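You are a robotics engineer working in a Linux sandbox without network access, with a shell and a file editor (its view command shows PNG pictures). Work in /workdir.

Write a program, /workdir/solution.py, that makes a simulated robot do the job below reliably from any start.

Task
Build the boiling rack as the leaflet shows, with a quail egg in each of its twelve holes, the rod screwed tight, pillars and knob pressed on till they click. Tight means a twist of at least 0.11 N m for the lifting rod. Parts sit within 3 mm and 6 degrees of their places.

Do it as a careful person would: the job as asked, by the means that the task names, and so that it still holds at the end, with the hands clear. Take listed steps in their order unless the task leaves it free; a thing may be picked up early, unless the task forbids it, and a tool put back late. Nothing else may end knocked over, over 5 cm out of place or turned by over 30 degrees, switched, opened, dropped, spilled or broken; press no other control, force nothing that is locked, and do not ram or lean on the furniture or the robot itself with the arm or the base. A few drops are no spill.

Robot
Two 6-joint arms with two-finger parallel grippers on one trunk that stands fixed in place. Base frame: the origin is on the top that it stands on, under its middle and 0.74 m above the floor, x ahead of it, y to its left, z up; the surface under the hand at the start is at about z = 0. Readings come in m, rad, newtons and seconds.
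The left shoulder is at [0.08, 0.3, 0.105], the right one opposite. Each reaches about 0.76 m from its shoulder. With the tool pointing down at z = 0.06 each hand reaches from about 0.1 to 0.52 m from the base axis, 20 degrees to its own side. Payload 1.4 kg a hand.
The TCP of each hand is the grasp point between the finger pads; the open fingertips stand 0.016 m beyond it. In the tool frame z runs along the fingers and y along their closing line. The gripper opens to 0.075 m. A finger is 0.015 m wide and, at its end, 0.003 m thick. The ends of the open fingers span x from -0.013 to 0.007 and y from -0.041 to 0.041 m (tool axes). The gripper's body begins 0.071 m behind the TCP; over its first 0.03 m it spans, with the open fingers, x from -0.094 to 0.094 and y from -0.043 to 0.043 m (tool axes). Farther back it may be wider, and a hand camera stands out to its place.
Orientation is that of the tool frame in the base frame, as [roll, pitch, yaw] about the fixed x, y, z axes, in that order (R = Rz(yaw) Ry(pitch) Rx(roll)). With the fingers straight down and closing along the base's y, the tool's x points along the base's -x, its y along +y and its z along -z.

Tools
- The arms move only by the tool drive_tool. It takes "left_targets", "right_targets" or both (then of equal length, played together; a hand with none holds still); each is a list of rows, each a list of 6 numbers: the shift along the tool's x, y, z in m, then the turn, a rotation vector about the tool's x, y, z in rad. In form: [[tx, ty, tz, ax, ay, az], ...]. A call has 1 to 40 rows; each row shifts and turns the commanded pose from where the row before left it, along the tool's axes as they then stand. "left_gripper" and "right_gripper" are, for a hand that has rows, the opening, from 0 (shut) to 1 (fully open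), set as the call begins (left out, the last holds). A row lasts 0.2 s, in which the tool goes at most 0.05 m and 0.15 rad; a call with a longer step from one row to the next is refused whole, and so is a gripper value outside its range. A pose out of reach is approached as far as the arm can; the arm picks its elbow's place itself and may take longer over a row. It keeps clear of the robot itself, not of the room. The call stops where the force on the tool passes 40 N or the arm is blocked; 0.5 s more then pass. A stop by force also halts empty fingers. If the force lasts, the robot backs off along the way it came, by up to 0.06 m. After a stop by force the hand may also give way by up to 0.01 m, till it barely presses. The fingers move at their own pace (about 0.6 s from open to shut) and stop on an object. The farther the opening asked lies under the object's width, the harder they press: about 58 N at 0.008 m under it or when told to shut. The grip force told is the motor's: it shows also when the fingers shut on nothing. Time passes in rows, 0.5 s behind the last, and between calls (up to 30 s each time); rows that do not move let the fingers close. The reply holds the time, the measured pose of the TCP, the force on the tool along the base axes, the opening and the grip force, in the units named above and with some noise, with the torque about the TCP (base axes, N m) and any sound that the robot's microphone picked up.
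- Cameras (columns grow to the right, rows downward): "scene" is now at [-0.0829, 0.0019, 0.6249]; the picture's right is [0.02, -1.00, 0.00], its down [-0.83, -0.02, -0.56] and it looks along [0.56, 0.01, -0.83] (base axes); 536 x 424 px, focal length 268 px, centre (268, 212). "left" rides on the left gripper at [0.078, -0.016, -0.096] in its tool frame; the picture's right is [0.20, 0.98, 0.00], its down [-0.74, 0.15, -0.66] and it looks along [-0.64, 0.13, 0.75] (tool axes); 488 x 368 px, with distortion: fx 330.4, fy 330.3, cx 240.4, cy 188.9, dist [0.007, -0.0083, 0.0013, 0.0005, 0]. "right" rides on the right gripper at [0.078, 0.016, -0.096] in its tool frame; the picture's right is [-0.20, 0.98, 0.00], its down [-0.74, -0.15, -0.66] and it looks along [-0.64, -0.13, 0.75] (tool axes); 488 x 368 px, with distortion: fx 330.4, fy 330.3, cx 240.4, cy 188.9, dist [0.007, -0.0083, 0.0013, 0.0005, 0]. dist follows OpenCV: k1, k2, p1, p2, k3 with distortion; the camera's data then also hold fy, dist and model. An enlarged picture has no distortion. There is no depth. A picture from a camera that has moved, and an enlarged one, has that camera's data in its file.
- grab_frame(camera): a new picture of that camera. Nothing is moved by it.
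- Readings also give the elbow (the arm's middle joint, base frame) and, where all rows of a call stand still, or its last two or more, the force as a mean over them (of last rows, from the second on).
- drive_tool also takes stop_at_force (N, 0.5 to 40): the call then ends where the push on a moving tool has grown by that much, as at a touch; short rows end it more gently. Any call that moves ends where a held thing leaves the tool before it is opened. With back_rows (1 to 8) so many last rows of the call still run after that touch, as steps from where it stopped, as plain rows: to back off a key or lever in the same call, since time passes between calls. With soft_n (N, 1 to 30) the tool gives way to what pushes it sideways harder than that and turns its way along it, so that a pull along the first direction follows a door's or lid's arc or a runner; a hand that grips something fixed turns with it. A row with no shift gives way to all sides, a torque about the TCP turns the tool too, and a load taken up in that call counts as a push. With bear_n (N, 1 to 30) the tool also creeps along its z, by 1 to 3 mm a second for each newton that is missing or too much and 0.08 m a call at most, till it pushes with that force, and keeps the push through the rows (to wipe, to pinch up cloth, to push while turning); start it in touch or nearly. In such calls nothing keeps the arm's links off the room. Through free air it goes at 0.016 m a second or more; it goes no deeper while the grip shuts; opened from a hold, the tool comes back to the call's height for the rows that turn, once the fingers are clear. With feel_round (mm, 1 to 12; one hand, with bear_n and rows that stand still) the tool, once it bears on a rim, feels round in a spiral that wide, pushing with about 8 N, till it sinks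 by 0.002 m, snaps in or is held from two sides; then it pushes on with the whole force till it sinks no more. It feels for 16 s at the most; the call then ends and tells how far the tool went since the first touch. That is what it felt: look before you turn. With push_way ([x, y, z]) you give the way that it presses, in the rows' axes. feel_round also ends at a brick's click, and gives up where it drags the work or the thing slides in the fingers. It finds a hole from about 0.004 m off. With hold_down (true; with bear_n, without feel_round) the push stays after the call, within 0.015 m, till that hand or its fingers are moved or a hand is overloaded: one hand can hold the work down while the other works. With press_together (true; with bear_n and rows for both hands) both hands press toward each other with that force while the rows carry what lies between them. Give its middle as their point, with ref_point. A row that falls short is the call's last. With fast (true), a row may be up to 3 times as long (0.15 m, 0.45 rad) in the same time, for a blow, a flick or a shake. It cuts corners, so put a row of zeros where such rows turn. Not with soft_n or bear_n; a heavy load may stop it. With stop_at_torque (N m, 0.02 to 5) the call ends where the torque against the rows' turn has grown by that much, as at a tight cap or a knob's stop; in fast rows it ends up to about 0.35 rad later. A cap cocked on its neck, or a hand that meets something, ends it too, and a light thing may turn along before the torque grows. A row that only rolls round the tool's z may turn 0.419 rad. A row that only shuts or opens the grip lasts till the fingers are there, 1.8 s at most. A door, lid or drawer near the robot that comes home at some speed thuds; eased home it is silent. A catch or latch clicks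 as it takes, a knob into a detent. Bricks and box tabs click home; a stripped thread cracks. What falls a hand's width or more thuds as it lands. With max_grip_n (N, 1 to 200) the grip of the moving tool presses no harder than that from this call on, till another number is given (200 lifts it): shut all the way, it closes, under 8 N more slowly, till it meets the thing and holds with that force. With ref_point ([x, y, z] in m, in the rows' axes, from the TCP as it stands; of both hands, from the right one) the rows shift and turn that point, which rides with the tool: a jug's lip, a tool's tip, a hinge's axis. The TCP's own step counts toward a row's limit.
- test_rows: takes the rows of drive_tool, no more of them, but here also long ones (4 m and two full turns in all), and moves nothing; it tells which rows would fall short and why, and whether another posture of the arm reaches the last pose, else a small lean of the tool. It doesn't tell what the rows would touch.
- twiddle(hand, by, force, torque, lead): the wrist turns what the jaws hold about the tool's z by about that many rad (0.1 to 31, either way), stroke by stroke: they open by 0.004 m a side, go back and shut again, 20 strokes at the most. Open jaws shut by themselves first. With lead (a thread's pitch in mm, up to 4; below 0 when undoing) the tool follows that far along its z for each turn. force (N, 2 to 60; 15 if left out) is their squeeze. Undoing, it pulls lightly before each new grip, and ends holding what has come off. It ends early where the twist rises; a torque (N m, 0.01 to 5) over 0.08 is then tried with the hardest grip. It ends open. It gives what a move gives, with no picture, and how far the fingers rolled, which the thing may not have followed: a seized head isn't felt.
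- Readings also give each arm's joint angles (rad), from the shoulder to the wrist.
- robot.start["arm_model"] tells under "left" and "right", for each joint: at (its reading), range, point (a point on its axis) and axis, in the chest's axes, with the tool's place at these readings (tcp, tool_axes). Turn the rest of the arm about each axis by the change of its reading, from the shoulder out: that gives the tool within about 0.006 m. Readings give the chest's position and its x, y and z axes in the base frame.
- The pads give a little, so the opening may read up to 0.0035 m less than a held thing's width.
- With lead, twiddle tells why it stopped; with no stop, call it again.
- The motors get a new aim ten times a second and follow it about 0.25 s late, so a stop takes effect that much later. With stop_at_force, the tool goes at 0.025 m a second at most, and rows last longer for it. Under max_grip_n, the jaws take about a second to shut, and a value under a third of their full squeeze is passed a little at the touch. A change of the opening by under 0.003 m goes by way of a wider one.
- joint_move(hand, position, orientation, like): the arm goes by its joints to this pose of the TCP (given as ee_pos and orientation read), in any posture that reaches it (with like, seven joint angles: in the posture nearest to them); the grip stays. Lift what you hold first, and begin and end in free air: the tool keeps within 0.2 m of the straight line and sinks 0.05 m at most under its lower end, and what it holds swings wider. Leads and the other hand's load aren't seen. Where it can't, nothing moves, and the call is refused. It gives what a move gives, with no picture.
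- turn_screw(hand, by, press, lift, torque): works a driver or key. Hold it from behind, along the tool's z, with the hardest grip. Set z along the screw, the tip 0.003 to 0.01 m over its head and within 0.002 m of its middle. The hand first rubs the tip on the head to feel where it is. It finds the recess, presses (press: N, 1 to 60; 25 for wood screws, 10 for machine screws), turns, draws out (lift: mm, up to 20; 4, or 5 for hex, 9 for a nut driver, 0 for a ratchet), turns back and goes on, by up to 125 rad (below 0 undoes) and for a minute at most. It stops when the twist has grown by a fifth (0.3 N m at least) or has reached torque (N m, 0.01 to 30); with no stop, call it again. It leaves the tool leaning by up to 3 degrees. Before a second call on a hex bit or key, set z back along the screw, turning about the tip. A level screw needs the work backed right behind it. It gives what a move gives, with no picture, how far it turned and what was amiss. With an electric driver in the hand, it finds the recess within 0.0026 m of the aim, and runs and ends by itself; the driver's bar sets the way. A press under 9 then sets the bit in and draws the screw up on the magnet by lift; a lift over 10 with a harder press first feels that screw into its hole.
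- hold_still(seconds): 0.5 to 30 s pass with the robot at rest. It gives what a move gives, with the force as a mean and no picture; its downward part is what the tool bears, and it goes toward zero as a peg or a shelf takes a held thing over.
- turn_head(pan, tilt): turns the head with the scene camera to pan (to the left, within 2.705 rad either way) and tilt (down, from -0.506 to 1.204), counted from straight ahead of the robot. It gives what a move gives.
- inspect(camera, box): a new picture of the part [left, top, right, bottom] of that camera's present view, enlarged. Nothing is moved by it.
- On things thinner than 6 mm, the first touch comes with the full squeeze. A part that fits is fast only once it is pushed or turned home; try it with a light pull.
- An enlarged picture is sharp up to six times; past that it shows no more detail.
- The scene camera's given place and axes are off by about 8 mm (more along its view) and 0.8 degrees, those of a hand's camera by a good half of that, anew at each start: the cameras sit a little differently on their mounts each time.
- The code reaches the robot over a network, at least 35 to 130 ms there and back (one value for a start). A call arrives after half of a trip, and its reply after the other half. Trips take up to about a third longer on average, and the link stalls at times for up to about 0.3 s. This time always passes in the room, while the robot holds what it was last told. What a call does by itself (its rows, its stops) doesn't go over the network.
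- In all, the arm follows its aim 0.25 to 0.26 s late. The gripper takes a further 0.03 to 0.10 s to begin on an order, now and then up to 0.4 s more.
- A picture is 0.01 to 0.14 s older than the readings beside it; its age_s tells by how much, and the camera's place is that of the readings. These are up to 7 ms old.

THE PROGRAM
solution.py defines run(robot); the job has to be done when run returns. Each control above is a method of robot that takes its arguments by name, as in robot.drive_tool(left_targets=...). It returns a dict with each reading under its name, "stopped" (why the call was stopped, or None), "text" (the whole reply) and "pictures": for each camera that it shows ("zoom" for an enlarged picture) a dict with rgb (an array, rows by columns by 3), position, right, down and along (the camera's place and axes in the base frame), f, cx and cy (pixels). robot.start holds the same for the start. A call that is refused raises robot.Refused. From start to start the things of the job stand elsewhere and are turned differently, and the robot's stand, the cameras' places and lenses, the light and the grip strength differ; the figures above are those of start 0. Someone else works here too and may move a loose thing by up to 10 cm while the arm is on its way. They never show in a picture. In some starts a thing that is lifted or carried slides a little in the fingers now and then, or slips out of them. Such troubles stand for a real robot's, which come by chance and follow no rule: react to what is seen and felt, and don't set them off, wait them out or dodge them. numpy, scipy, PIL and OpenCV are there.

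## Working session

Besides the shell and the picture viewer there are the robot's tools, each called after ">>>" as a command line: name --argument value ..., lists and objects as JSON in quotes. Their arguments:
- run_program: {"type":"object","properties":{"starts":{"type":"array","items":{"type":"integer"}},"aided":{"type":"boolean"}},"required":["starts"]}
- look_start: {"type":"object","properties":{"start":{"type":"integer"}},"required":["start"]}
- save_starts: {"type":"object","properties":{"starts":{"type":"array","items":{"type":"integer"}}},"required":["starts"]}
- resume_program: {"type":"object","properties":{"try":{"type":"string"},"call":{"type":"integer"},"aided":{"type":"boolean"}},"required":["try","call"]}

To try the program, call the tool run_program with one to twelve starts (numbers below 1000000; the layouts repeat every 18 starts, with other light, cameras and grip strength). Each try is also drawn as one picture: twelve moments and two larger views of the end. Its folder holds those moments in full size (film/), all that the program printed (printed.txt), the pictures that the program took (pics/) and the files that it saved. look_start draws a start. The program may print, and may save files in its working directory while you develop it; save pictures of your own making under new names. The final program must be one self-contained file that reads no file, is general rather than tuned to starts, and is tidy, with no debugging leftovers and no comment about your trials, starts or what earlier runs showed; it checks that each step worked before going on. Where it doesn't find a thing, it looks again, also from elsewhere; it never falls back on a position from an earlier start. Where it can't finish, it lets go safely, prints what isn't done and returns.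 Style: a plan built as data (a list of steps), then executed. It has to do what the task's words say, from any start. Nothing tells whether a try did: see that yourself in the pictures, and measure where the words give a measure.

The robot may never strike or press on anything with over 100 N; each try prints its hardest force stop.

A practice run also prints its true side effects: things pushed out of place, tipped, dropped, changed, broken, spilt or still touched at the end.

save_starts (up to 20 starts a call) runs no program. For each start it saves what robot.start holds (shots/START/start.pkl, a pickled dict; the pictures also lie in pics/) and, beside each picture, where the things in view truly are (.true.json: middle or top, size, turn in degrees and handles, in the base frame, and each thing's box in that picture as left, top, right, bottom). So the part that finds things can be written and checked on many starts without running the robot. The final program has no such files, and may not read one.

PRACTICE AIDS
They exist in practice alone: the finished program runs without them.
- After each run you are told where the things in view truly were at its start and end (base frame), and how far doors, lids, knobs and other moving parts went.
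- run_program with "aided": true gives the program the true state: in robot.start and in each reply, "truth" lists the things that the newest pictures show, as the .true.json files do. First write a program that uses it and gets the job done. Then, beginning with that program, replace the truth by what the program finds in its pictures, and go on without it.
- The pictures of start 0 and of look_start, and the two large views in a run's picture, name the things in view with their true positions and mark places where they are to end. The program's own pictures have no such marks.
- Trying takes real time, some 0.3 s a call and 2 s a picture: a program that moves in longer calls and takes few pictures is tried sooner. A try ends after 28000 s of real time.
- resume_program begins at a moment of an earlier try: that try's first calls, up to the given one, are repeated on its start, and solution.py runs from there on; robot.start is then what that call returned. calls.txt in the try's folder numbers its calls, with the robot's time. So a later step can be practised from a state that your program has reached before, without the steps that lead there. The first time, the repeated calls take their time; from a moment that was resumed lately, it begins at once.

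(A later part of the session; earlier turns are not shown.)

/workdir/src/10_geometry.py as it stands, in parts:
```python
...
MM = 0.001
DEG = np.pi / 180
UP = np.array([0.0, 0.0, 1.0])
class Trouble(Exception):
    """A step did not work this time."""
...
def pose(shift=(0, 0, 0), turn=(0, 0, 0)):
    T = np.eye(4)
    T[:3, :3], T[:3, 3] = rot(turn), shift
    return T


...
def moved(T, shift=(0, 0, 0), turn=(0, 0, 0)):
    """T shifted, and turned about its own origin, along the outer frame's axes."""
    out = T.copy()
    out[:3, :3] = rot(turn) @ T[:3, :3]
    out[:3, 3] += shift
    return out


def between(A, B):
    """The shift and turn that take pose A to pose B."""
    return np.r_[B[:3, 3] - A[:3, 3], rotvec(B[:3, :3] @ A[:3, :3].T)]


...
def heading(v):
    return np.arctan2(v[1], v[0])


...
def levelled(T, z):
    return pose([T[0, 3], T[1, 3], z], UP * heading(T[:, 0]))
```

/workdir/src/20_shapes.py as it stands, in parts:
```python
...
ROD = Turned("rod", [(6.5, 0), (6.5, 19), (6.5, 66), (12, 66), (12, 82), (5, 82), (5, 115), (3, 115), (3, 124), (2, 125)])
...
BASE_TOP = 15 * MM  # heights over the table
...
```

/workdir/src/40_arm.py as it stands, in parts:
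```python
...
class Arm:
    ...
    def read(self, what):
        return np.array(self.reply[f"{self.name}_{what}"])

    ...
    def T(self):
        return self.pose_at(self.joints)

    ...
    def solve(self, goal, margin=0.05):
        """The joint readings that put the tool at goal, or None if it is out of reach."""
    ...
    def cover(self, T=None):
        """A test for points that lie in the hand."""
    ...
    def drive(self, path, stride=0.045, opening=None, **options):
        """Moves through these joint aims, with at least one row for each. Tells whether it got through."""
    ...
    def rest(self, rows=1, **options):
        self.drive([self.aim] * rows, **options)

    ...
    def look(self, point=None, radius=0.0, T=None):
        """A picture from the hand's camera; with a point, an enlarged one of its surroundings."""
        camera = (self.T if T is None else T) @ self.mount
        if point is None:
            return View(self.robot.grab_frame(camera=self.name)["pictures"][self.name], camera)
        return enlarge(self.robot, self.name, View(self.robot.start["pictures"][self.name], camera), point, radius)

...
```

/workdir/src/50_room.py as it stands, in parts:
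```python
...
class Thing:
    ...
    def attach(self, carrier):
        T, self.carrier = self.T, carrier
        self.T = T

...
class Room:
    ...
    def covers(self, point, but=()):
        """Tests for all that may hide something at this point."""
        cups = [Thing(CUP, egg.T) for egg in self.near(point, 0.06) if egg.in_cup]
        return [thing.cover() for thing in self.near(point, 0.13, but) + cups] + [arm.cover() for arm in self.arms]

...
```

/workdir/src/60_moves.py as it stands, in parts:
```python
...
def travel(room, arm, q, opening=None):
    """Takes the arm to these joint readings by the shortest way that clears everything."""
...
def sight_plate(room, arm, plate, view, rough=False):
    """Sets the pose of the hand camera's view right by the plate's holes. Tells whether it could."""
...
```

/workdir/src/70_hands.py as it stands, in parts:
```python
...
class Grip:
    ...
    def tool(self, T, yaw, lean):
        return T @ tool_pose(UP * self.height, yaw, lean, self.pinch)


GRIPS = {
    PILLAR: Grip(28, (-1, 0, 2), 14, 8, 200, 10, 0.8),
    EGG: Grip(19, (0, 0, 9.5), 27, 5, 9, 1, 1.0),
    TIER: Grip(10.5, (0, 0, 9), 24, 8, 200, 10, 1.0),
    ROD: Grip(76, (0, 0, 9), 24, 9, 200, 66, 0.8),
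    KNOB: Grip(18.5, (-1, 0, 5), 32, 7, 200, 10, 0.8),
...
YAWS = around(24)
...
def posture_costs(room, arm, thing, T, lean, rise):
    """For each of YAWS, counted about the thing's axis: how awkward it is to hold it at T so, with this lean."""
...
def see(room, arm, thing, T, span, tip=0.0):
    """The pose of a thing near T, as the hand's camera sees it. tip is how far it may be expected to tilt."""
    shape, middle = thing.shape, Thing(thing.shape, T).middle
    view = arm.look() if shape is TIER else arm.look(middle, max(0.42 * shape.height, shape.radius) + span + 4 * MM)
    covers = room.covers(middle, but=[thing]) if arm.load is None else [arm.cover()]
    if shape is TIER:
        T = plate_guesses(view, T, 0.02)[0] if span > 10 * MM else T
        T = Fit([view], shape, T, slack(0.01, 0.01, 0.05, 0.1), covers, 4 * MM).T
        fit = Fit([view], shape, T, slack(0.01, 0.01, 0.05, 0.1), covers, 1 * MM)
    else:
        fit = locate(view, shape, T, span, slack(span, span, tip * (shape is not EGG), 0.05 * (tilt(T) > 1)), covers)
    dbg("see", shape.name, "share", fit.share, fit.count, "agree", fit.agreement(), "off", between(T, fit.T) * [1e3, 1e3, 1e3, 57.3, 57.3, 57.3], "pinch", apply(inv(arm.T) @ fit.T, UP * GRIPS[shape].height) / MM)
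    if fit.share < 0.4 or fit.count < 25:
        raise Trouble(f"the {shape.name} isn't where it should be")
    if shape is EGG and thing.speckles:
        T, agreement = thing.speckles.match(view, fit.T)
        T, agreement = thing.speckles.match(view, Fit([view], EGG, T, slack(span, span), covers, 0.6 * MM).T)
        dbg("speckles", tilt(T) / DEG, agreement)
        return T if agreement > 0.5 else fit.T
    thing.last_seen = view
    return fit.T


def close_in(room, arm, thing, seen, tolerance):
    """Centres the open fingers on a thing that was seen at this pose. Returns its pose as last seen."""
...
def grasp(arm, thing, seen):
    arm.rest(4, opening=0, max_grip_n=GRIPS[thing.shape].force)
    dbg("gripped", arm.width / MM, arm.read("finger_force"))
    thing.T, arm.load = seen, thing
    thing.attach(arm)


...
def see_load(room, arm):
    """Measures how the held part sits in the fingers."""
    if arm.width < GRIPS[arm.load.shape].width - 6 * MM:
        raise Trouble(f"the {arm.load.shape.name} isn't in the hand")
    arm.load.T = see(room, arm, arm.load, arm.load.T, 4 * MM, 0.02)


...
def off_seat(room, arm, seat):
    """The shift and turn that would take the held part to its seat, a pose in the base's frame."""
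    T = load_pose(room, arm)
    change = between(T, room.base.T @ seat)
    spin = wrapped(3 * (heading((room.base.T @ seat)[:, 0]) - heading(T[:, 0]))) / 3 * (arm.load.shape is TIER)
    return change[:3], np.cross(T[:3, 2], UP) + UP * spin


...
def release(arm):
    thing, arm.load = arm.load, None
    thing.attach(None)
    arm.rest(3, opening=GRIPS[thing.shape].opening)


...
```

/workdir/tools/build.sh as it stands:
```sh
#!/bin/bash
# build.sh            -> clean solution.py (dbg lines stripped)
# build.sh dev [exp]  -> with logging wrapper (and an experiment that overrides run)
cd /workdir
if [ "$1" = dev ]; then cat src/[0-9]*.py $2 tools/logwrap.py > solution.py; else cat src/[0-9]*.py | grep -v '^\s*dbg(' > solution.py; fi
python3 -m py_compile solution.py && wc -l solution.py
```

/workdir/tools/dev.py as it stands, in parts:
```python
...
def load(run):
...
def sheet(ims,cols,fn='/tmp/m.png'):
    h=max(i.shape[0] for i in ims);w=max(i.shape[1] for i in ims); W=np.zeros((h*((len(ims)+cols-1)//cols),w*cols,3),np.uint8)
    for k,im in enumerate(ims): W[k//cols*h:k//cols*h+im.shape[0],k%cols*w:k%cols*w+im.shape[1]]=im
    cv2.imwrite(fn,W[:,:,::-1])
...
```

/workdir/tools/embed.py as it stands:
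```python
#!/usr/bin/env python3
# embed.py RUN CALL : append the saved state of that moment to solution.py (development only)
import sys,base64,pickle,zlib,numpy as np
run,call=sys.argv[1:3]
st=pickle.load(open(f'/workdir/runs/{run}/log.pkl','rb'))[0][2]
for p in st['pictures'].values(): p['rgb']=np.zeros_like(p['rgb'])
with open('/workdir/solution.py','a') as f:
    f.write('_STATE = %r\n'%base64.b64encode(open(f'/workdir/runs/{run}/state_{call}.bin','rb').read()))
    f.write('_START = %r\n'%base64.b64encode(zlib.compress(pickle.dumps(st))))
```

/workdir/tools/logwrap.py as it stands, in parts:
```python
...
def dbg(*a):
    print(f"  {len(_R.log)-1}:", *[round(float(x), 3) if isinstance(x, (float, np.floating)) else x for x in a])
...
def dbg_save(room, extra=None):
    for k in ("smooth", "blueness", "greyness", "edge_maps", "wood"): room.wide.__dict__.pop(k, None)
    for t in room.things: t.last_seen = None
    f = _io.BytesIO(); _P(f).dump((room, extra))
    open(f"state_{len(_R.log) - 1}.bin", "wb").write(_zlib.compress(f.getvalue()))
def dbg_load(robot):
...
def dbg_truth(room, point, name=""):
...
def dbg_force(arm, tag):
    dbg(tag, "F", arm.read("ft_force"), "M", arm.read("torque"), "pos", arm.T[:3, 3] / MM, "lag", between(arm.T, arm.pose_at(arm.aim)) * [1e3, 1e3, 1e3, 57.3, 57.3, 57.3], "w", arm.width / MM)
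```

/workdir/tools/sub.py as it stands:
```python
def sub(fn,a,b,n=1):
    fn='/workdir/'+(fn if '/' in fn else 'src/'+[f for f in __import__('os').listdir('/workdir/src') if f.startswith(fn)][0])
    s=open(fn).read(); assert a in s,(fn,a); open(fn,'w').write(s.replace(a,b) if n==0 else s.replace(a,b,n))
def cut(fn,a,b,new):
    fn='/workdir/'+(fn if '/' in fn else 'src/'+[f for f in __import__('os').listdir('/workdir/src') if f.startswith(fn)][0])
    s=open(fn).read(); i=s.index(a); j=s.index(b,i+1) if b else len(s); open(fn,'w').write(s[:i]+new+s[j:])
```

```bash
cd /workdir && for s in 0 7 14 16; do echo == $s; grep -h "plan\|set in\|DONE\|TRUTH\|drive_tool\]\|Trouble\|Error\|^real\| rod \|travel" runs/013_start$s/printed.txt | grep -v "candidate\|see rod" | sed 's/  */ /g' | cut -c1-130 ; done
```

```text
== 0
 95: travel right option 16 cost 4.401
 102: plan pillar [ 0.44 -0.11 0.03] 1.942 right [90. 0.]
 102: plan pillar [ 0.26 -0.24 0.03] 1.098 right [15. 0.]
 102: plan pillar [0.47 0.02 0.03] 3.788 left [ 0. 42.]
 118: set in [-2.21 -2.67 -8.86] turn [-1. 0.51 0. ] lag 4.076 slop 4.402
 120: set in [-2.13 -2.63 -8.93] turn [-1.74 1.01 0. ] lag 6.525 slop 4.406
 122: set in [-0.6 -0.19 -7.38] turn [-2.05 1.21 0. ] lag 6.995 slop 4.378
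 132: set in [-0.44 -0.6 -4.44] turn [-0.43 0.34 0. ] lag -0.377 slop 4.363
 [135 drive_tool] heard: snap
 137: DONE (array([-0., -0., 0.]), array([-0.01, 0.01, 0. ]))
 139: plan pillar [ 0.44 -0.11 0.03] 2.401 right [90. 6.]
 139: plan pillar [0.47 0.02 0.03] 3.786 left [ 0. 42.]
 165: set in [-1.03 -0.42 0.2 ] turn [ 0.09 -0.25 0. ] lag -3.771 slop 5.262
 [167 drive_tool] heard: snap
 169: DONE (array([-0., -0., 0.]), array([ 0., -0., 0.]))
 171: plan pillar [0.47 0.02 0.03] 4.068 left [270. 18.]
 194: set in [-0.7 0.43 -4.05] turn [ 0.19 0.1 -0. ] lag -0.558 slop 4.124
 [196 drive_tool] heard: snap
 198: DONE (array([-0., 0., 0.]), array([ 0., 0., -0.]))
 200: plan upper tier [0.39 0.26 0. ] 1.46 left [45. 0.]
 229: set in [ 0.01 0.01 -0.36] turn [-0.21 0.03 0.88] lag -3.789 slop 4.176
 231: DONE (array([-0., 0., -0.]), array([-0. , 0. , 0.02]))
 231: TRUTH upper egg tier [0.276, 0.055, 0.071] yaw 24.0 tilt 0 [0.061, 0.082] 
 234: TRUTH upper egg tier [0.276, 0.055, 0.071] yaw 24.0 tilt 0 [0.061, 0.081] 
 234: TRUTH egg rack base [0.277, 0.055, 0.016] yaw -95.0 tilt 0 [0.0, 0.031] 
 234: plan rod [ 0.41 -0.27 0.07] 2.465 right [ 0. 18.]
 253: set in [ 0.09 0.47 -50.48] turn [ 1.2 -0.19 0. ] lag -7.9 slop 5.447
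 255: rod [ 0.03 0.51 -41.34] [ 1.29 -0.19 0. ]
 257: rod [ 0.05 0.63 -32.53] [ 1.26 -0.21 0. ]
 259: rod [ 0.08 0.76 -23.01] [ 1.27 -0.24 0. ]
 261: rod [ -0.07 0.94 -14.74] [ 1.23 -0.19 0. ]
 263: rod [-0.51 0.14 -6.64] [ 0.89 0.05 -0. ]
 265: rod [-1.39 -0.47 -5.43] [ 0.36 0.31 -0. ]
 267: rod [-2.16 -1.56 -5.44] [-0.45 0.88 0. ]
real 864 cpu 52 calls 268
== 7
 105: plan pillar [ 0.38 -0.33 0.03] 1.322 right [45. 0.]
 105: plan pillar [ 0.4 -0.13 0.03] 1.285 right [30. 0.]
 105: plan pillar [ 0.39 -0.02 0.03] 1.418 right [45. 0.]
 123: set in [-0.08 0.11 -6.69] turn [0.11 0.04 0. ] lag 1.706 slop 3.324
 [125 drive_tool] heard: snap
 127: DONE (array([-0., -0., 0.]), array([0., 0., 0.]))
 129: plan pillar [ 0.38 -0.33 0.03] 1.45 right [45. 0.]
 129: plan pillar [ 0.39 -0.02 0.03] 1.547 right [45. 0.]
 143: set in [-0.12 -0.59 -7.31] turn [ 0.08 -0.21 0. ] lag 1.586 slop 3.935
 145: set in [-0.2 -0.76 -4.51] turn [ 0.02 -0.09 0. ] lag 1.754 slop 3.935
 [148 drive_tool] heard: snap
 150: DONE (array([-0., -0., 0.]), array([-0., -0., 0.]))
 152: plan pillar [ 0.39 -0.02 0.03] 1.659 right [45. 0.]
 166: set in [-0.33 -0.5 -3.29] turn [0.41 0.18 0. ] lag -0.683 slop 4.369
 [168 drive_tool] heard: snap
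 170: DONE (array([-0., -0., -0.]), array([0., 0., 0.]))
 172: plan upper tier [0.46 0.2 0. ] 2.007 left [345. 6.]
 200: set in [ 0.22 0.35 -0.67] turn [0.35 0.11 0.35] lag -3.22 slop 4.695
 202: DONE (array([ 0., 0., -0.]), array([0.01, 0. , 0.01]))
 202: TRUTH upper egg tier [0.238, -0.058, 0.071] yaw 170.0 tilt 0 [0.061, 0.082] 
 205: TRUTH upper egg tier [0.238, -0.058, 0.071] yaw 170.0 tilt 0 [0.061, 0.081] 
 205: TRUTH egg rack base [0.238, -0.058, 0.016] yaw -70.0 tilt 0 [0.0, 0.031] 
 205: plan rod [ 0.48 -0.34 0.07] 2.122 right [ 0. 12.]
 222: set in [ -0.87 -0.73 -56.89] turn [ 0.74 -0.91 0. ] lag -3.852 slop 4.047
 224: rod [ -0.79 -0.62 -47.76] [ 0.78 -0.99 0. ]
 226: rod [ -0.22 0.01 -39.38] [ 0.84 -0.97 0. ]
 228: rod [ 0.16 0.5 -29.67] [ 0.87 -1. 0. ]
 230: rod [ -0.01 0.26 -21.56] [ 0.79 -0.95 0. ]
 232: rod [ -0.5 -0.24 -12.5 ] [ 0.67 -0.83 0. ]
 234: rod [-0.46 -0.05 -5.24] [ 0.74 -0.65 0. ]
 236: rod [-1.16 -1.04 -5.25] [-0.03 -0.07 0. ]
real 680 cpu 46 calls 237
== 14
 105: plan pillar [ 0.3 -0.34 0.03] 1.567 right [345. 0.]
 105: plan pillar [ 0.24 -0.06 0.03] 1.615 left [300. 0.]
 105: plan pillar [ 0.16 -0.11 0.03] 1.52 right [75. 0.]
 125: set in [-0.64 0.88 -1.86] turn [ 0.53 -0.37 0. ] lag -1.19 slop 5.141
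 [127 drive_tool] heard: snap
 129: DONE (array([-0., 0., 0.]), array([ 0.01, -0.01, 0. ]))
 131: plan pillar [ 0.3 -0.34 0.03] 2.485 right [345. 18.]
 131: plan pillar [ 0.24 -0.06 0.03] 1.609 left [300. 0.]
 148: set in [-1.5 0.58 -5.62] turn [-0.43 -0.71 0. ] lag 1.394 slop 4.545
 [151 drive_tool] heard: snap
 153: DONE (array([-0., 0., 0.]), array([-0. , -0.01, 0. ]))
 155: plan pillar [ 0.3 -0.34 0.03] 2.888 right [330. 24.]
 press_on(room, arm, seat); dbg("DONE", off_seat(room, arm, seat))
 raise Trouble(f"the {self.name} hand can't reach along its way")
<run_path>.Trouble: the right hand can't reach along its way
real 462 cpu 44 calls 172
== 16
 104: plan pillar [ 0.18 -0.11 0.03] 0.987 right [60. 0.]
 104: plan pillar [ 0.37 -0.02 0.03] 1.494 left [270. 0.]
 104: plan pillar [0.37 0.48 0.03] 1.401 left [15. 0.]
 124: set in [-0.73 -0.5 -5.64] turn [-0.19 -0.03 0. ] lag 0.448 slop 3.394
 [126 drive_tool] heard: snap
 128: DONE (array([-0., -0., 0.]), array([-0.01, -0. , 0. ]))
 130: plan pillar [ 0.37 -0.02 0.03] 1.489 left [270. 0.]
 130: plan pillar [0.37 0.48 0.03] 1.396 left [15. 0.]
 raise Trouble(f"the {shape.name} isn't where it should be")
<run_path>.Trouble: the pillar isn't where it should be
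real 322 cpu 35 calls 133
```

```bash
cd /workdir
cat > /tmp/a.py <<'E'
exec(open('/workdir/tools/dev.py').read())
ims=[]
for run,cs in (('013_start7',(200,222,236,237)),('013_start16',(133,))):
    L,P=load(run); P={p['call']:p for p in P}
    ims+=[P[c]['rgb'] for c in cs]
ims.append([p for p in P.values() if p['cam']=='scene' and not p['zoom']][1]['rgb'])
sheet(ims,3)
E
python3 /tmp/a.py; grep "candidate pillar" runs/013_start16/printed.txt; grep "sight\|head sees" runs/013_start7/printed.txt | tail -22 | cut -c1-120
```

```text
  19: candidate pillar [365.39 -16.21  -0.  ] score 0.463 share 0.856 107 agree 0.42
  20: candidate pillar [ 182.74 -106.01   -0.  ] score 0.455 share 0.833 130 agree 0.46
  21: candidate pillar [371.11 481.22  -0.  ] score 0.333 share 0.559 66 agree 0.302
  22: candidate pillar [390.78 501.85   0.  ] score 0.315 share 0.483 57 agree 0.308
  23: candidate pillar [311.23 481.51  -0.  ] score 0.279 share 0.484 60 agree 0.232
  24: candidate pillar [ 582.49 -225.21   -0.  ] score 0.273 share 0.591 65 agree 0.266
  25: candidate pillar [-22.61 518.6   -0.  ] score 0.259 share 0.211 35 agree 0.176
  70: sight base share 0.998 413 [-20.21  15.57   5.65   2.76   2.59   0.04]
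  73: sight upper tier share 1.0 405 [-32.33   4.92   1.49   1.11   4.04   0.01]
  77: sight base share 1.0 346 [-24.42  -0.06   5.88   0.37   2.61  -1.87]
  80: sight base share 1.0 337 [-25.19  -5.31   0.51   0.07   1.76  -2.1 ]
  83: sight upper tier share 1.0 401 [-21.54  -6.12   0.68   0.59   2.54  -1.57]
  86: sight base share 0.98 350 [-23.39  -1.4    0.83   0.92   2.92  -1.21]
  89: sight base share 1.0 364 [-22.    -4.5   -1.94   0.4    2.1   -1.83]
  92: sight upper tier share 1.0 449 [-23.16  -6.27   1.14   0.5    2.68  -1.39]
  95: sight upper tier share 1.0 411 [-22.8   -4.84  -1.66   0.71   2.61  -1.16]
  98: sight base share 0.992 389 [-21.61  -2.53   2.5    0.57   2.81  -2.02]
  101: sight upper tier share 1.0 411 [-22.1   -6.45  -2.31   0.92   2.49  -1.3 ]
  104: sight base share 0.928 334 [-21.92  -4.61   2.68   0.5    2.33  -2.35]
  183: head sees base 0.959 399 [ 0.39  0.04  0.21  0.01  0.02 -0.3 ]
  186: head sees upper tier 0.787 262 [-0.44  0.27 -1.08  0.39 -0.07  0.11]
  188: head sees upper tier 0.782 254 [ 0.34  0.48 -1.34  0.28 -0.15  0.06]
  190: head sees upper tier 0.787 258 [-0.5   0.38 -1.63  0.32 -0.13 -0.04]
  192: head sees upper tier 0.78 251 [-0.14 -0.1  -1.01  0.15 -0.22 -0.05]
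  194: head sees upper tier 0.783 256 [-0.47  0.38 -1.61  0.36 -0.11 -0.06]
  196: head sees upper tier 0.787 255 [-0.26  0.2  -1.16  0.23 -0.17 -0.06]
  198: head sees upper tier 0.787 255 [-0.25  0.17 -1.11  0.23 -0.17 -0.06]
  200: head sees upper tier 0.794 251 [-0.27  0.34 -1.    0.06 -0.15 -0.47]
  202: head sees upper tier 0.781 246 [-0.56 -0.1  -0.71  0.04 -0.19 -0.43]
```

View /tmp/m.png

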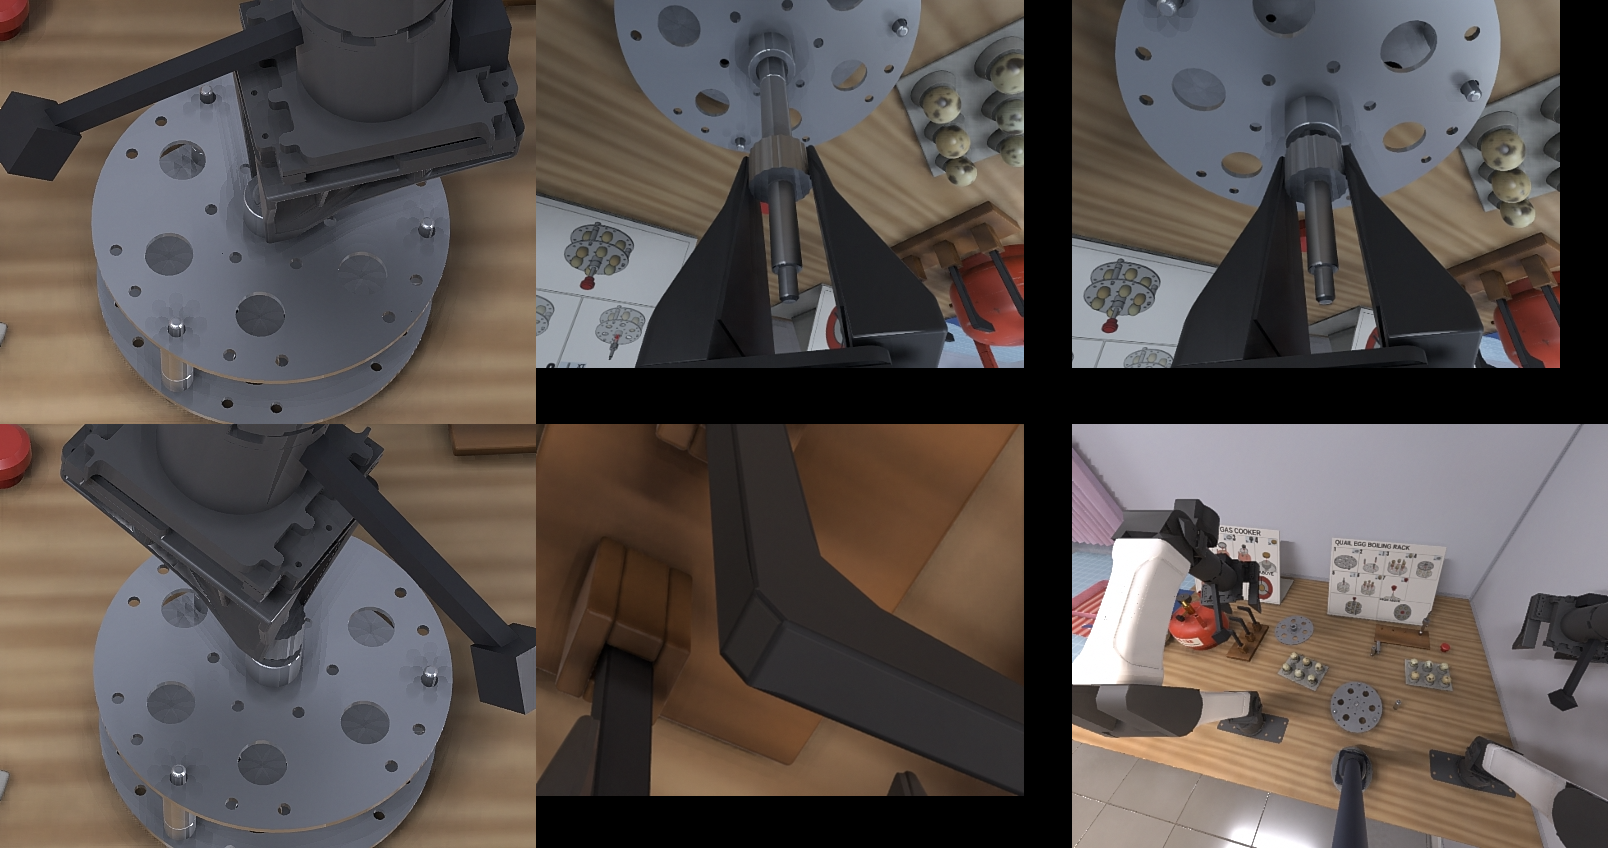

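```bash
cd /workdir && cat > exp/e10.py <<'E'
def swing(arm, start, angle, axis, drop=0.0, **options):
    count = int(abs(angle) / 0.14) + 1
    path = [arm.solve(pose(axis - UP * drop * part, UP * angle * part) @ pose(-axis) @ start, 0.01) for part in np.arange(count + 1) / count]
    if any(q is None for q in path): raise Trouble("swing out of reach")
    return arm.drive(path, **options)
def plan_stroke(room, rod):
    best = (0,)
    for lean in np.array([0, 6, 12, 18, 24]) * DEG:
        for arm in room.arms:
            good = posture_costs(room, arm, rod, moved(rod.T, -UP * 2 * MM), lean, 10 * MM) < 3.5
            for first in range(len(YAWS)):
                steps = np.argmin(np.roll(good, -first - 1)[::-1]) - 1
                if steps - 12 * lean > best[0]:
                    best = steps - 12 * lean, arm, YAWS[first], lean, steps * YAWS[1]
    return best[1:]
def run(robot):
    room, _ = dbg_load(robot)
    arm = room.arms[1]; rod = arm.load; seat = pose(); grip = GRIPS[ROD]
    arm.drive([arm.joints]); release(arm); rod.attach(room.base)
    arm, yaw, lean, span = plan_stroke(room, rod); dbg("stroke", arm.name, yaw / DEG, lean / DEG, span / DEG)
    yaw += heading(rod.T[:, 0])
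    at = rod.T[:3, 3]
    travel(room, arm, arm.solve(grip.tool(pose(at), yaw, lean)), 0.06)
    for stroke in range(14):
        arm.rest(1, opening=grip.opening)
        seen = close_in(room, arm, rod, pose(at), (1.5, 1.2, 2))
        grasp(arm, rod, seen)
        at = seen[:3, 3]; start = moved(arm.T, -UP * (arm.slop + 4 * MM))
        parts = 4
        for k in range(parts):
            swing(arm, pose(at, -UP * span * k / parts) @ pose(-at) @ start, -span / parts, at); dbg_force(arm, "turn")
        before = room.base.T
        view = arm.look(); told = view.T; sight_plate(room, arm, room.tier, view, True); room.base.T = levelled(told @ inv(view.T) @ room.base.T, BASE_TOP)
        dbg_truth(room, rod.middle, "base"); see_load(room, arm)
        shift, turn = off_seat(room, arm, seat); dbg("STROKE", stroke, shift / MM, turn / DEG, between(before, room.base.T)[[0, 1, 5]] * [1e3, 1e3, 57.3], arm.sounds)
        arm.drive([arm.joints]); release(arm); rod.attach(room.base)
        at = rod.T[:3, 3]
        dbg_save(room, (yaw, lean, span))
        if any("crack" in s for s in arm.sounds): break
        swing(arm, grip.tool(pose(at), yaw - span, lean), span, at)
E
tools/build.sh dev exp/e10.py && tools/embed.py 013_start7 237
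```

```text
1412 solution.py
```

>>> resume_program --try "013_start7" --call 237 --aided true

```text
start 7: the program ran to its end; ended at 329 s after 57 calls; force stops 0; side effects: er rod is still touched; picture: runs/014_start7/film.png
truly, at the start (base frame, m): egg rack base middle [0.238, -0.058, 0.016], turned -70.0 degrees; upper egg tier middle [0.435, 0.196, 0.01], turned -98.0 degrees; fresh quail egg middle [0.192, 0.204, 0.023], turned 108.0 degrees; fresh quail egg middle [0.24, 0.188, 0.023], turned 120.0 degrees; fresh quail egg middle [0.176, 0.157, 0.023], turned 30.0 degrees; fresh quail egg middle [0.223, 0.141, 0.023], turned 164.0 degrees; fresh quail egg middle [0.16, 0.11, 0.023], turned -14.0 degrees; fresh quail egg middle [0.207, 0.094, 0.023], turned -165.0 degrees; fresh quail egg middle [0.197, -0.236, 0.023], turned 10.0 degrees; fresh quail egg middle [0.246, -0.224, 0.023], turned 16.0 degrees; fresh quail egg middle [0.209, -0.284, 0.023], turned 19.0 degrees; fresh quail egg middle [0.258, -0.272, 0.023], turned 125.0 degrees; fresh quail egg middle [0.222, -0.333, 0.023], turned -126.0 degrees; fresh quail egg middle [0.27, -0.321, 0.023], turned 75.0 degrees; rack pillar middle [0.383, -0.134, 0.028], turned 1.0 degrees; rack pillar middle [0.362, -0.334, 0.028], turned 162.0 degrees
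truly, at the end (base frame, m): egg rack base middle [0.238, -0.058, 0.016], turned -70.0 degrees; upper egg tier middle [0.237, -0.059, 0.071], turned 170.0 degrees; fresh quail egg middle [0.192, 0.204, 0.023], turned 108.0 degrees; fresh quail egg middle [0.24, 0.188, 0.023], turned 120.0 degrees; fresh quail egg middle [0.176, 0.157, 0.023], turned 30.0 degrees; fresh quail egg middle [0.223, 0.141, 0.023], turned 164.0 degrees; fresh quail egg middle [0.16, 0.11, 0.023], turned -14.0 degrees; fresh quail egg middle [0.207, 0.094, 0.023], turned -165.0 degrees; fresh quail egg middle [0.197, -0.236, 0.023], turned 10.0 degrees; fresh quail egg middle [0.246, -0.224, 0.023], turned 16.0 degrees; fresh quail egg middle [0.209, -0.284, 0.023], turned 19.0 degrees; fresh quail egg middle [0.258, -0.272, 0.023], turned 125.0 degrees; fresh quail egg middle [0.222, -0.333, 0.023], turned -126.0 degrees; fresh quail egg middle [0.27, -0.321, 0.023], turned 75.0 degrees; rack pillar middle [0.226, -0.125, 0.043], turned 21.0 degrees; rack pillar middle [0.185, -0.015, 0.043], turned -178.0 degrees
```

```bash
cd /workdir && grep -h "stroke\|STROKE\|TRUTH\|drive_tool\]\|Trouble\|Error\|^real" runs/014_start7/printed.txt | sed 's/  */ /g' | cut -c1-150; grep ": turn" runs/014_start7/printed.txt | sed 's/.*M \[//; s/\].*//' | awk '{print $3}' | paste - - - -
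```

```text
 2: stroke right 105.0 0.0 210.0
 13: TRUTH egg rack base [0.238, -0.058, 0.016] yaw -70.0 tilt 0 [0.0, 0.031] 
 15: STROKE 0 [-0.17 -0.01 -5.03] [-0.24 -0.26 0. ] [-1.21 1.04 0.17] ['snap']
 26: TRUTH egg rack base [0.238, -0.058, 0.016] yaw -70.0 tilt 0 [0.0, 0.031] 
 28: STROKE 1 [-0.27 0.23 -4.96] [ 0.19 -0.07 0. ] [-0.08 -0.76 -0.12] ['snap']
 43: TRUTH egg rack base [0.238, -0.058, 0.016] yaw -70.0 tilt 0 [0.0, 0.031] 
 45: STROKE 2 [-0.29 -0.03 -4.14] [-0.09 -0.02 0. ] [ 0.75 -0.73 -0.13] ['snap']
 56: TRUTH egg rack base [0.238, -0.058, 0.016] yaw -70.0 tilt 0 [0.0, 0.031] 
 raise Trouble(f"the {shape.name} isn't where it should be")
<run_path>.Trouble: the rod isn't where it should be
real 321 cpu 7 calls 57
0.07	0.11	0.08	0.08
0.07	0.09	0.03	0.09
0.09	0.08	0.09	0.07
0.07	0.01	0.02	0.08
```

```bash
cd /workdir && sed 's/  */ /g' runs/014_start7/printed.txt | cut -c1-170 | sed -n '1,52p'; cat > /tmp/a.py <<'E'
exec(open('/workdir/tools/dev.py').read())
L,P=load('014_start7'); P={p['call']:p for p in P}
sheet([P[c]['rgb'] for c in (14,44,57)],3)
E
python3 /tmp/a.py
```

```text
 2: stroke right 105.0 0.0 210.0
 5: see rod share 0.845 191 agree 0.575 off [-2.25 -0.19 0.89 0. -0. -0. ] pinch [-2.58 1.69 9.18]
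 5: pick error [-2.58 1.69 0.18]
 7: see rod share 0.819 185 agree 0.569 off [ 0.56 -0.18 -0.18 0. -0. 0. ] pinch [-0.02 -0.51 7.87]
 7: pick error [-0.02 -0.51 -1.13]
 8: gripped 22.8 57.6
 9: turn F [-0.2 -0.4 4.1] M [-0.21 0.46 0.07] pos [259.14 -54.38 105.23] lag [-0.58 0.84 -7.64 -0.57 0.81 -1.33] w 22.8
 10: turn F [2.1 1. 4.6] M [0. 0.27 0.11] pos [259.03 -54.21 104.51] lag [-0.52 0.72 -6.92 -0.45 0.8 -1.12] w 22.8
 11: turn F [1.2 1.5 4.5] M [-0.01 -0.09 0.08] pos [259.45 -54.93 104.55] lag [-0.94 1.52 -6.95 0.04 0.38 -1.14] w 22.8
 12: turn F [1. 0.6 4.6] M [-0.2 -0.14 0.08] pos [257.44 -54.15 104.63] lag [ 1.13 0.78 -7.04 0.06 0.19 -0.81] w 22.8
 13: sight upper tier share 0.943 279 [-1.29 0.86 0.82 0.24 -0.07 0.14]
 13: TRUTH egg rack base [0.238, -0.058, 0.016] yaw -70.0 tilt 0 [0.0, 0.031] 
 14: see rod share 0.577 176 agree 0.311 off [-0.3 0.91 0.03 0.54 0.37 0. ] pinch [-0.02 0.29 7.78]
 15: STROKE 0 [-0.17 -0.01 -5.03] [-0.24 -0.26 0. ] [-1.21 1.04 0.17] ['snap']
 20: see rod share 0.788 178 agree 0.563 off [ 0.72 1.03 0.9 0. -0. 0. ] pinch [ 0.45 -0.8 7.52]
 20: pick error [ 0.45 -0.8 -1.48]
 21: gripped 22.9 57.7
 22: turn F [ 1.5 -0.2 4.9] M [-0.02 0.47 0.07] pos [258.9 -53.72 104.18] lag [-0.99 0.56 -7.44 -0.37 0.91 -1.1 ] w 22.9
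 23: turn F [ 0.2 -0.4 2.9] M [-0.2 0.04 0.09] pos [259.31 -54.82 103.54] lag [-1.22 1.37 -6.8 -0.35 1.1 -1. ] w 22.8
 24: turn F [3.2 1.5 4.9] M [-0.25 0.13 0.03] pos [259.21 -55.62 103.49] lag [-1.25 1.84 -6.76 0.3 0.89 -0.68] w 22.8
 25: turn F [2.8 1.9 6.1] M [-0.22 -0.11 0.09] pos [257.63 -55.24 103.06] lag [ 0.01 1.37 -6.33 0.34 0.17 -0.58] w 22.8
 26: sight upper tier share 0.939 276 [-0.11 -0.88 0.36 0.16 -0.03 -0.12]
 26: TRUTH egg rack base [0.238, -0.058, 0.016] yaw -70.0 tilt 0 [0.0, 0.031] 
 27: see rod share 0.516 158 agree 0.289 off [-0.49 0.94 0.5 0.31 0.22 -0. ] pinch [0.81 0.38 6.74]
 28: STROKE 1 [-0.27 0.23 -4.96] [ 0.19 -0.07 0. ] [-0.08 -0.76 -0.12] ['snap']
 33: see rod share 0.827 187 agree 0.556 off [ 0.64 1.04 0.53 0. -0. 0. ] pinch [ 0.71 -1.14 6.56]
 33: pick error [ 0.71 -1.14 -2.44]
 35: see rod share 0.841 190 agree 0.551 off [ 0.4 0.09 0.12 0. -0. 0. ] pinch [ 0.82 -2.06 7.17]
 35: pick error [ 0.82 -2.06 -1.83]
 37: see rod share 0.8 180 agree 0.556 off [ 0.19 -0.57 -0.17 0. -0. 0. ] pinch [ 0.92 0.19 10.6 ]
 37: pick error [0.92 0.19 1.6 ]
 38: gripped 22.7 58.2
 39: turn F [-0.2 -1.2 1.6] M [-0.11 0.39 0.09] pos [258.31 -53.33 106.12] lag [ 0.4 0.32 -6.89 -0.34 0.97 -1.16] w 22.2
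 40: turn F [-1.1 1.5 3.3] M [-0.22 0.02 0.08] pos [260.03 -54.53 105.91] lag [-0.46 0.53 -6.68 -0.3 1.21 -0.77] w 22.2
 41: turn F [1.3 0. 4.4] M [-0.16 -0.04 0.09] pos [259.48 -55.63 105.41] lag [-0.18 0.35 -6.19 0.31 0.71 -0.56] w 22.2
 42: turn F [2.5 2.9 6.3] M [-0.45 0.22 0.07] pos [258.43 -56.58 105.74] lag [-0.31 0.73 -6.51 -0.01 0.3 -0.47] w 22.2
 43: sight upper tier share 0.93 277 [ 0.69 -0.86 0.64 0.17 -0.06 -0.13]
 43: TRUTH egg rack base [0.238, -0.058, 0.016] yaw -70.0 tilt 0 [0.0, 0.031] 
 44: see rod share 0.532 159 agree 0.296 off [-0.66 0.21 0.64 0.26 0.25 0. ] pinch [1.26 0.43 9.96]
 45: STROKE 2 [-0.29 -0.03 -4.14] [-0.09 -0.02 0. ] [ 0.75 -0.73 -0.13] ['snap']
 50: see rod share 0.832 188 agree 0.557 off [ 0.29 1.49 0.42 0. -0. 0. ] pinch [-0.13 -1.17 8.14]
 50: pick error [-0.13 -1.17 -0.86]
 51: gripped 23.0 58.2
 52: turn F [ 1.2 -1.5 3.8] M [-0.17 0.36 0.07] pos [257.03 -53.42 103.61] lag [-0.01 0.56 -7.82 -0.4 1.47 -1.27] w 23.0
 53: turn F [-0.3 -3.5 2.1] M [0.36 0.19 0.01] pos [258.56 -53.06 103.13] lag [-0.87 0.3 -7.33 -0.39 1.26 -0.94] w 23.0
 54: turn F [2.4 1.1 5.4] M [ 0.02 -0.05 0.02] pos [258.38 -54.98 102.49] lag [-0.2 1.73 -6.71 0.43 0.88 -0.91] w 23.0
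 55: turn F [3. 1.4 6.7] M [-0.34 0.09 0.08] pos [258.12 -56.39 102.3 ] lag [-0.02 2.47 -6.52 0.44 0.54 -0.41] w 23.0
 56: sight upper tier share 0.926 274 [-0.69 0.11 0.46 0.22 0.02 0.1 ]
 56: TRUTH egg rack base [0.238, -0.058, 0.016] yaw -70.0 tilt 0 [0.0, 0.031] 
 57: see rod share 0.369 111 agree 0.267 off [ 0.55 -0.18 -0.48 0.38 0.38 0. ] pinch [-0.43 0.15 8.29]
Traceback (most recent call last):
 File "solution.py", line 1370, in run
```

View /tmp/m.png

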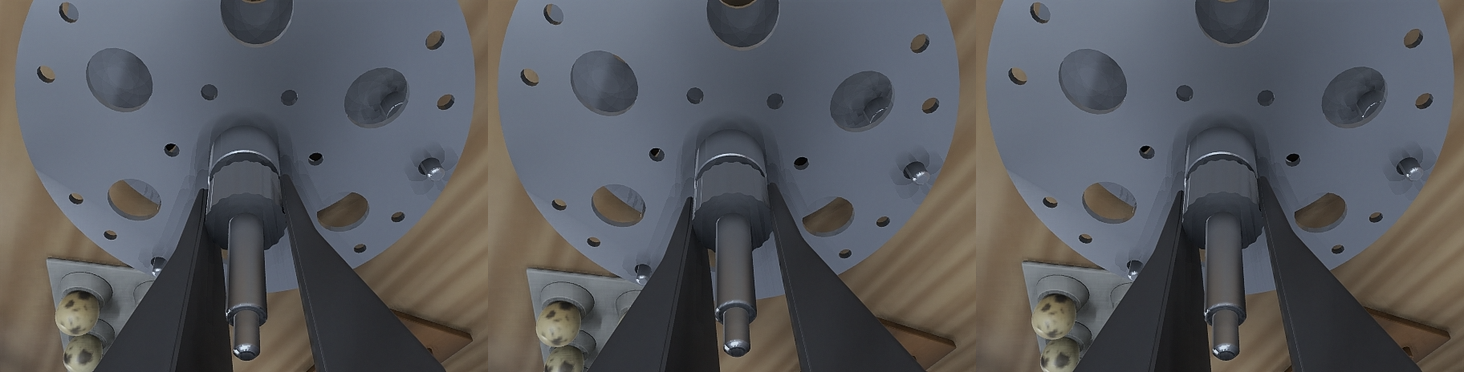

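```bash
cd /workdir && python3 - <<'E'
exec(open('/workdir/tools/sub.py').read())
sub('70',"covers = room.covers(middle, but=[thing]) if arm.load is None else [arm.cover()]","covers = room.covers(middle, but=[thing])")
sub('exp/e10.py',"parts = 4","parts = 2 if stroke < 5 else 8")
E
tools/build.sh dev exp/e10.py && tools/embed.py 013_start7 237
```

```text
1412 solution.py
```

>>> resume_program --try "013_start7" --call 237 --aided true

```text
start 7: the program ran to its end; ended at 467 s after 149 calls; force stops 0; side effects: none; picture: runs/015_start7/film.png
truly, at the start (base frame, m): egg rack base middle [0.238, -0.058, 0.016], turned -70.0 degrees; upper egg tier middle [0.435, 0.196, 0.01], turned -98.0 degrees; fresh quail egg middle [0.192, 0.204, 0.023], turned 108.0 degrees; fresh quail egg middle [0.24, 0.188, 0.023], turned 120.0 degrees; fresh quail egg middle [0.176, 0.157, 0.023], turned 30.0 degrees; fresh quail egg middle [0.223, 0.141, 0.023], turned 164.0 degrees; fresh quail egg middle [0.16, 0.11, 0.023], turned -14.0 degrees; fresh quail egg middle [0.207, 0.094, 0.023], turned -165.0 degrees; fresh quail egg middle [0.197, -0.236, 0.023], turned 10.0 degrees; fresh quail egg middle [0.246, -0.224, 0.023], turned 16.0 degrees; fresh quail egg middle [0.209, -0.284, 0.023], turned 19.0 degrees; fresh quail egg middle [0.258, -0.272, 0.023], turned 125.0 degrees; fresh quail egg middle [0.222, -0.333, 0.023], turned -126.0 degrees; fresh quail egg middle [0.27, -0.321, 0.023], turned 75.0 degrees; rack pillar middle [0.383, -0.134, 0.028], turned 1.0 degrees; rack pillar middle [0.362, -0.334, 0.028], turned 162.0 degrees
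truly, at the end (base frame, m): egg rack base middle [0.237, -0.059, 0.016], turned -70.0 degrees; upper egg tier middle [0.237, -0.059, 0.071], turned 170.0 degrees; fresh quail egg middle [0.192, 0.204, 0.023], turned 108.0 degrees; fresh quail egg middle [0.24, 0.188, 0.023], turned 120.0 degrees; fresh quail egg middle [0.176, 0.157, 0.023], turned 30.0 degrees; fresh quail egg middle [0.223, 0.141, 0.023], turned 164.0 degrees; fresh quail egg middle [0.16, 0.11, 0.023], turned -14.0 degrees; fresh quail egg middle [0.207, 0.094, 0.023], turned -165.0 degrees; fresh quail egg middle [0.197, -0.236, 0.023], turned 10.0 degrees; fresh quail egg middle [0.246, -0.224, 0.023], turned 16.0 degrees; fresh quail egg middle [0.209, -0.284, 0.023], turned 19.0 degrees; fresh quail egg middle [0.258, -0.272, 0.023], turned 125.0 degrees; fresh quail egg middle [0.222, -0.333, 0.023], turned -126.0 degrees; fresh quail egg middle [0.27, -0.321, 0.023], turned 75.0 degrees; rack pillar middle [0.226, -0.126, 0.043], turned 21.0 degrees; rack pillar middle [0.185, -0.016, 0.043], turned -178.0 degrees
```

```bash
cd /workdir && grep -h "stroke\|STROKE\|TRUTH\|drive_tool\]\|Trouble\|Error\|^real" runs/015_start7/printed.txt | sed 's/  */ /g' | cut -c1-150; grep ": turn\|STROKE" runs/015_start7/printed.txt | sed 's/.*STROKE.*/x x \n/; s/.*M \[//; s/\].*//' | awk '{printf "%s ", $3; if ($0=="") print ""}'
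```

```text
 2: stroke right 105.0 0.0 210.0
 11: TRUTH egg rack base [0.238, -0.058, 0.016] yaw -70.0 tilt 0 [0.0, 0.031] 
 13: STROKE 0 [-0.3 0.41 -5.28] [ 0.06 -0.06 0. ] [-0.82 0.89 0.12] ['snap']
 22: TRUTH egg rack base [0.238, -0.058, 0.016] yaw -70.0 tilt 0 [0.0, 0.031] 
 24: STROKE 1 [-0.18 0.17 -4.69] [-0.04 -0.08 0. ] [-0.33 -0.54 -0.01] ['snap']
 35: TRUTH egg rack base [0.238, -0.058, 0.016] yaw -70.0 tilt 0 [0.0, 0.031] 
 37: STROKE 2 [-0.22 0.14 -4.19] [-0.02 -0.02 0. ] [-0.55 -0.19 -0.08] ['snap']
 46: TRUTH egg rack base [0.238, -0.058, 0.016] yaw -70.0 tilt 0 [0.0, 0.031] 
 48: STROKE 3 [-0.3 0.12 -3.57] [-0.07 -0.01 0. ] [-0.03 0.04 0.13] ['snap']
 59: TRUTH egg rack base [0.238, -0.059, 0.016] yaw -70.0 tilt 0 [0.0, 0.031] 
 61: STROKE 4 [-0.18 0.23 -3.11] [ 0.06 -0.02 0. ] [ 0.23 -0.61 -0.05] ['snap']
 86: TRUTH egg rack base [0.237, -0.059, 0.016] yaw -70.0 tilt 0 [0.0, 0.031] 
 88: STROKE 5 [-0.21 0.29 -2.55] [0.09 0.02 0. ] [-0.04 -0.78 -0.23] ['snap']
 119: TRUTH egg rack base [0.237, -0.059, 0.016] yaw -70.0 tilt 0 [0.0, 0.031] 
 121: STROKE 6 [-0.18 0.29 -2.02] [0.13 0.01 0. ] [-0.38 0.51 0.28] ['snap']
 raise Trouble(f"the fingers can't be centred on the {thing.shape.name}")
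<run_path>.Trouble: the fingers can't be centred on the rod
real 806 cpu 20 calls 149
0.07 0.05   
0.1 0.09   
0.1 0.04   
0.08 0.09   
0.05 0.09   
0.11 0.09 0.11 0.02 0.06 0.07 0.09 0.04   
0.05 0.07 0.04 0.09 0.09 0.05 0.06 0.06   
```

```bash
cd /workdir && grep "pick error\|turn F" runs/015_start7/printed.txt | sed 's/  */ /g' | cut -c1-150 | tail -52; cat > /tmp/a.py <<'E'
import pickle
L=pickle.load(open('/workdir/runs/015_start7/log.pkl','rb'))
print(L[126][2]['text'])
E
python3 /tmp/a.py
```

```text
 33: turn F [1.8 0.4 4. ] M [-0.15 0.32 0.1 ] pos [259.06 -53.83 105.15] lag [-1.05 1.09 -7.11 -0.5 1. -0.72] w 22.3
 34: turn F [4.1 1.6 7.4] M [-0.44 0.29 0.04] pos [257.44 -55.84 104.99] lag [ 0.31 2.09 -6.96 0.31 0.13 -0.3 ] w 22.3
 42: pick error [-0.95 -0.88 -0.99]
 44: turn F [ 1.2 -1.5 2.6] M [-0.1 0.32 0.08] pos [257.84 -54.72 102.76] lag [-1.06 1.02 -6.94 -0.33 1.15 -0.95] w 22.6
 45: turn F [ 0. -1.4 3.8] M [-0.16 0.07 0.09] pos [256.5 -54.68 102.75] lag [ 0.54 2.13 -6.93 0.3 0.68 -0.41] w 22.6
 53: pick error [ 1.51 -1.72 -0.76]
 55: pick error [ 1.58 -1.32 0.09]
 57: turn F [1.1 0.3 2.6] M [-0.07 0.33 0.05] pos [258.52 -53.81 104.51] lag [ 0.08 1.25 -7.85 -0.44 1.09 -1.12] w 22.5
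 58: turn F [3.8 2.7 6.1] M [-0.63 0.32 0.09] pos [257.61 -56.96 103.85] lag [ 1.32 1.92 -7.2 0.28 0.59 -0.18] w 22.5
 66: pick error [ 1.76 -0.71 -0.89]
 68: pick error [ 2.97 -0.99 -0.67]
 70: pick error [ 2.78 -0.44 0.75]
 72: pick error [ 2.47 -0.17 0.88]
 74: pick error [ 2.25 -1.06 0.77]
 76: pick error [ 1.49 -1.58 1.08]
 78: turn F [2.7 0.3 5.1] M [-0.09 0.44 0.11] pos [256.71 -53.29 104.73] lag [ 0.03 -0.11 -7.63 -0.36 0.88 -1.21] w 22.8
 79: turn F [-0.2 -0.4 3.5] M [-0.36 0.24 0.09] pos [257.27 -54.02 104.9 ] lag [ 0.05 0.85 -7.78 -0.28 1.21 -1.62] w 22.8
 80: turn F [0.5 0.9 3. ] M [-0.28 0.36 0.11] pos [257.9 -54.22 104.94] lag [ 0.04 0.99 -7.82 -0.25 1.26 -1.4 ] w 22.8
 81: turn F [1.1 0.2 3.2] M [-0.18 0.33 0.02] pos [258.03 -53.99 104.53] lag [ 0.45 0.42 -7.41 -0.18 1.11 -1.12] w 22.8
 82: turn F [3.9 2.9 5.9] M [-0.21 0.21 0.06] pos [258.47 -55.24 104.01] lag [ 0.35 1.14 -6.88 0.12 0.85 -0.9 ] w 22.8
 83: turn F [2.9 1.4 6.5] M [-0.02 0.01 0.07] pos [258.77 -55.95 103.56] lag [ 0.1 1.22 -6.44 0.45 0.69 -1.13] w 22.8
 84: turn F [4.4 1.8 5.1] M [-0.12 0.31 0.09] pos [257.59 -56.44 104.06] lag [ 1.07 1.12 -6.94 0.61 0.6 -0.68] w 22.8
 85: turn F [4.2 3.9 7.2] M [-0.81 0.29 0.04] pos [257.58 -57.74 103.73] lag [ 0.61 1.99 -6.61 0.39 0.3 -0.12] w 22.8
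 93: pick error [ 1.59 -1.29 -0.52]
 95: pick error [ 2.52 -0.63 2.22]
 97: pick error [ 2.67 -1.84 0.13]
 99: pick error [ 2.44 -0.72 2.59]
 101: pick error [ 2.52 -1.11 1.99]
 103: pick error [ 2.56 -1.05 1.84]
 105: pick error [ 2.61 -0.77 2.72]
 107: pick error [ 2.73 -0.85 2.03]
 109: pick error [ 2.35 -0.45 2.74]
 111: turn F [ 0.1 -1.8 2.1] M [-0.2 0.36 0.05] pos [255.83 -53.16 105.78] lag [ 1.09 0.35 -7.42 -0.34 0.73 -1.38] w 23.1
 112: turn F [ 0.2 -3.1 0.7] M [-0.03 0.33 0.07] pos [257.09 -53.14 105.65] lag [ 0.91 0.67 -7.27 -0.05 0.88 -1.62] w 23.1
 113: turn F [2.4 2.7 6.3] M [-0.31 0.34 0.04] pos [258.37 -53.64 105.6 ] lag [ 0.75 1. -7.22 -0.07 0.8 -1.46] w 23.1
 114: turn F [-0.7 -1.7 -0.2] M [-0.19 0.28 0.09] pos [259.21 -55.03 105.23] lag [ 0.84 1.74 -6.84 0.02 0.88 -1.23] w 23.1
 115: turn F [2.2 0.5 3.7] M [0.07 0.13 0.09] pos [259.93 -55.31 105. ] lag [ 0.66 1.04 -6.61 0.42 0.53 -1.3 ] w 23.1
 116: turn F [2.5 1.1 4.4] M [-0.12 0.06 0.05] pos [260.08 -56.78 105.17] lag [ 0.56 1.36 -6.79 0.52 0.25 -0.74] w 23.1
 117: turn F [3.6 1.5 3.7] M [-0.19 0.35 0.06] pos [258.31 -57.17 105.06] lag [ 1.88 0.72 -6.67 0.55 0.13 -0.69] w 23.1
 118: turn F [3.8 1.2 4.4] M [-0.2 0.25 0.06] pos [257.84 -57.63 104.81] lag [ 1.48 0.45 -6.43 0.52 -0.11 -0.52] w 23.1
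 126: pick error [ 1.83 -3.19 0.86]
 128: pick error [ 2.83 -1.36 3.44]
 130: pick error [ 2.83 -1.08 3.01]
 132: pick error [ 2.89 -0.93 4.37]
 134: pick error [ 2.98 -1.83 2.62]
 136: pick error [ 2.37 -1.62 4.11]
 138: pick error [ 3.42 -2.16 3.41]
 140: pick error [ 3.11 -1.37 4.92]
 142: pick error [ 2.98 -2.16 4.39]
 144: pick error [ 2.92 -0.88 5.52]
 146: pick error [ 2.72 -1.56 4.88]
 148: pick error [ 2.97 -1.09 4.77]
1.29 times; it has an f, cx and cy of its own
```

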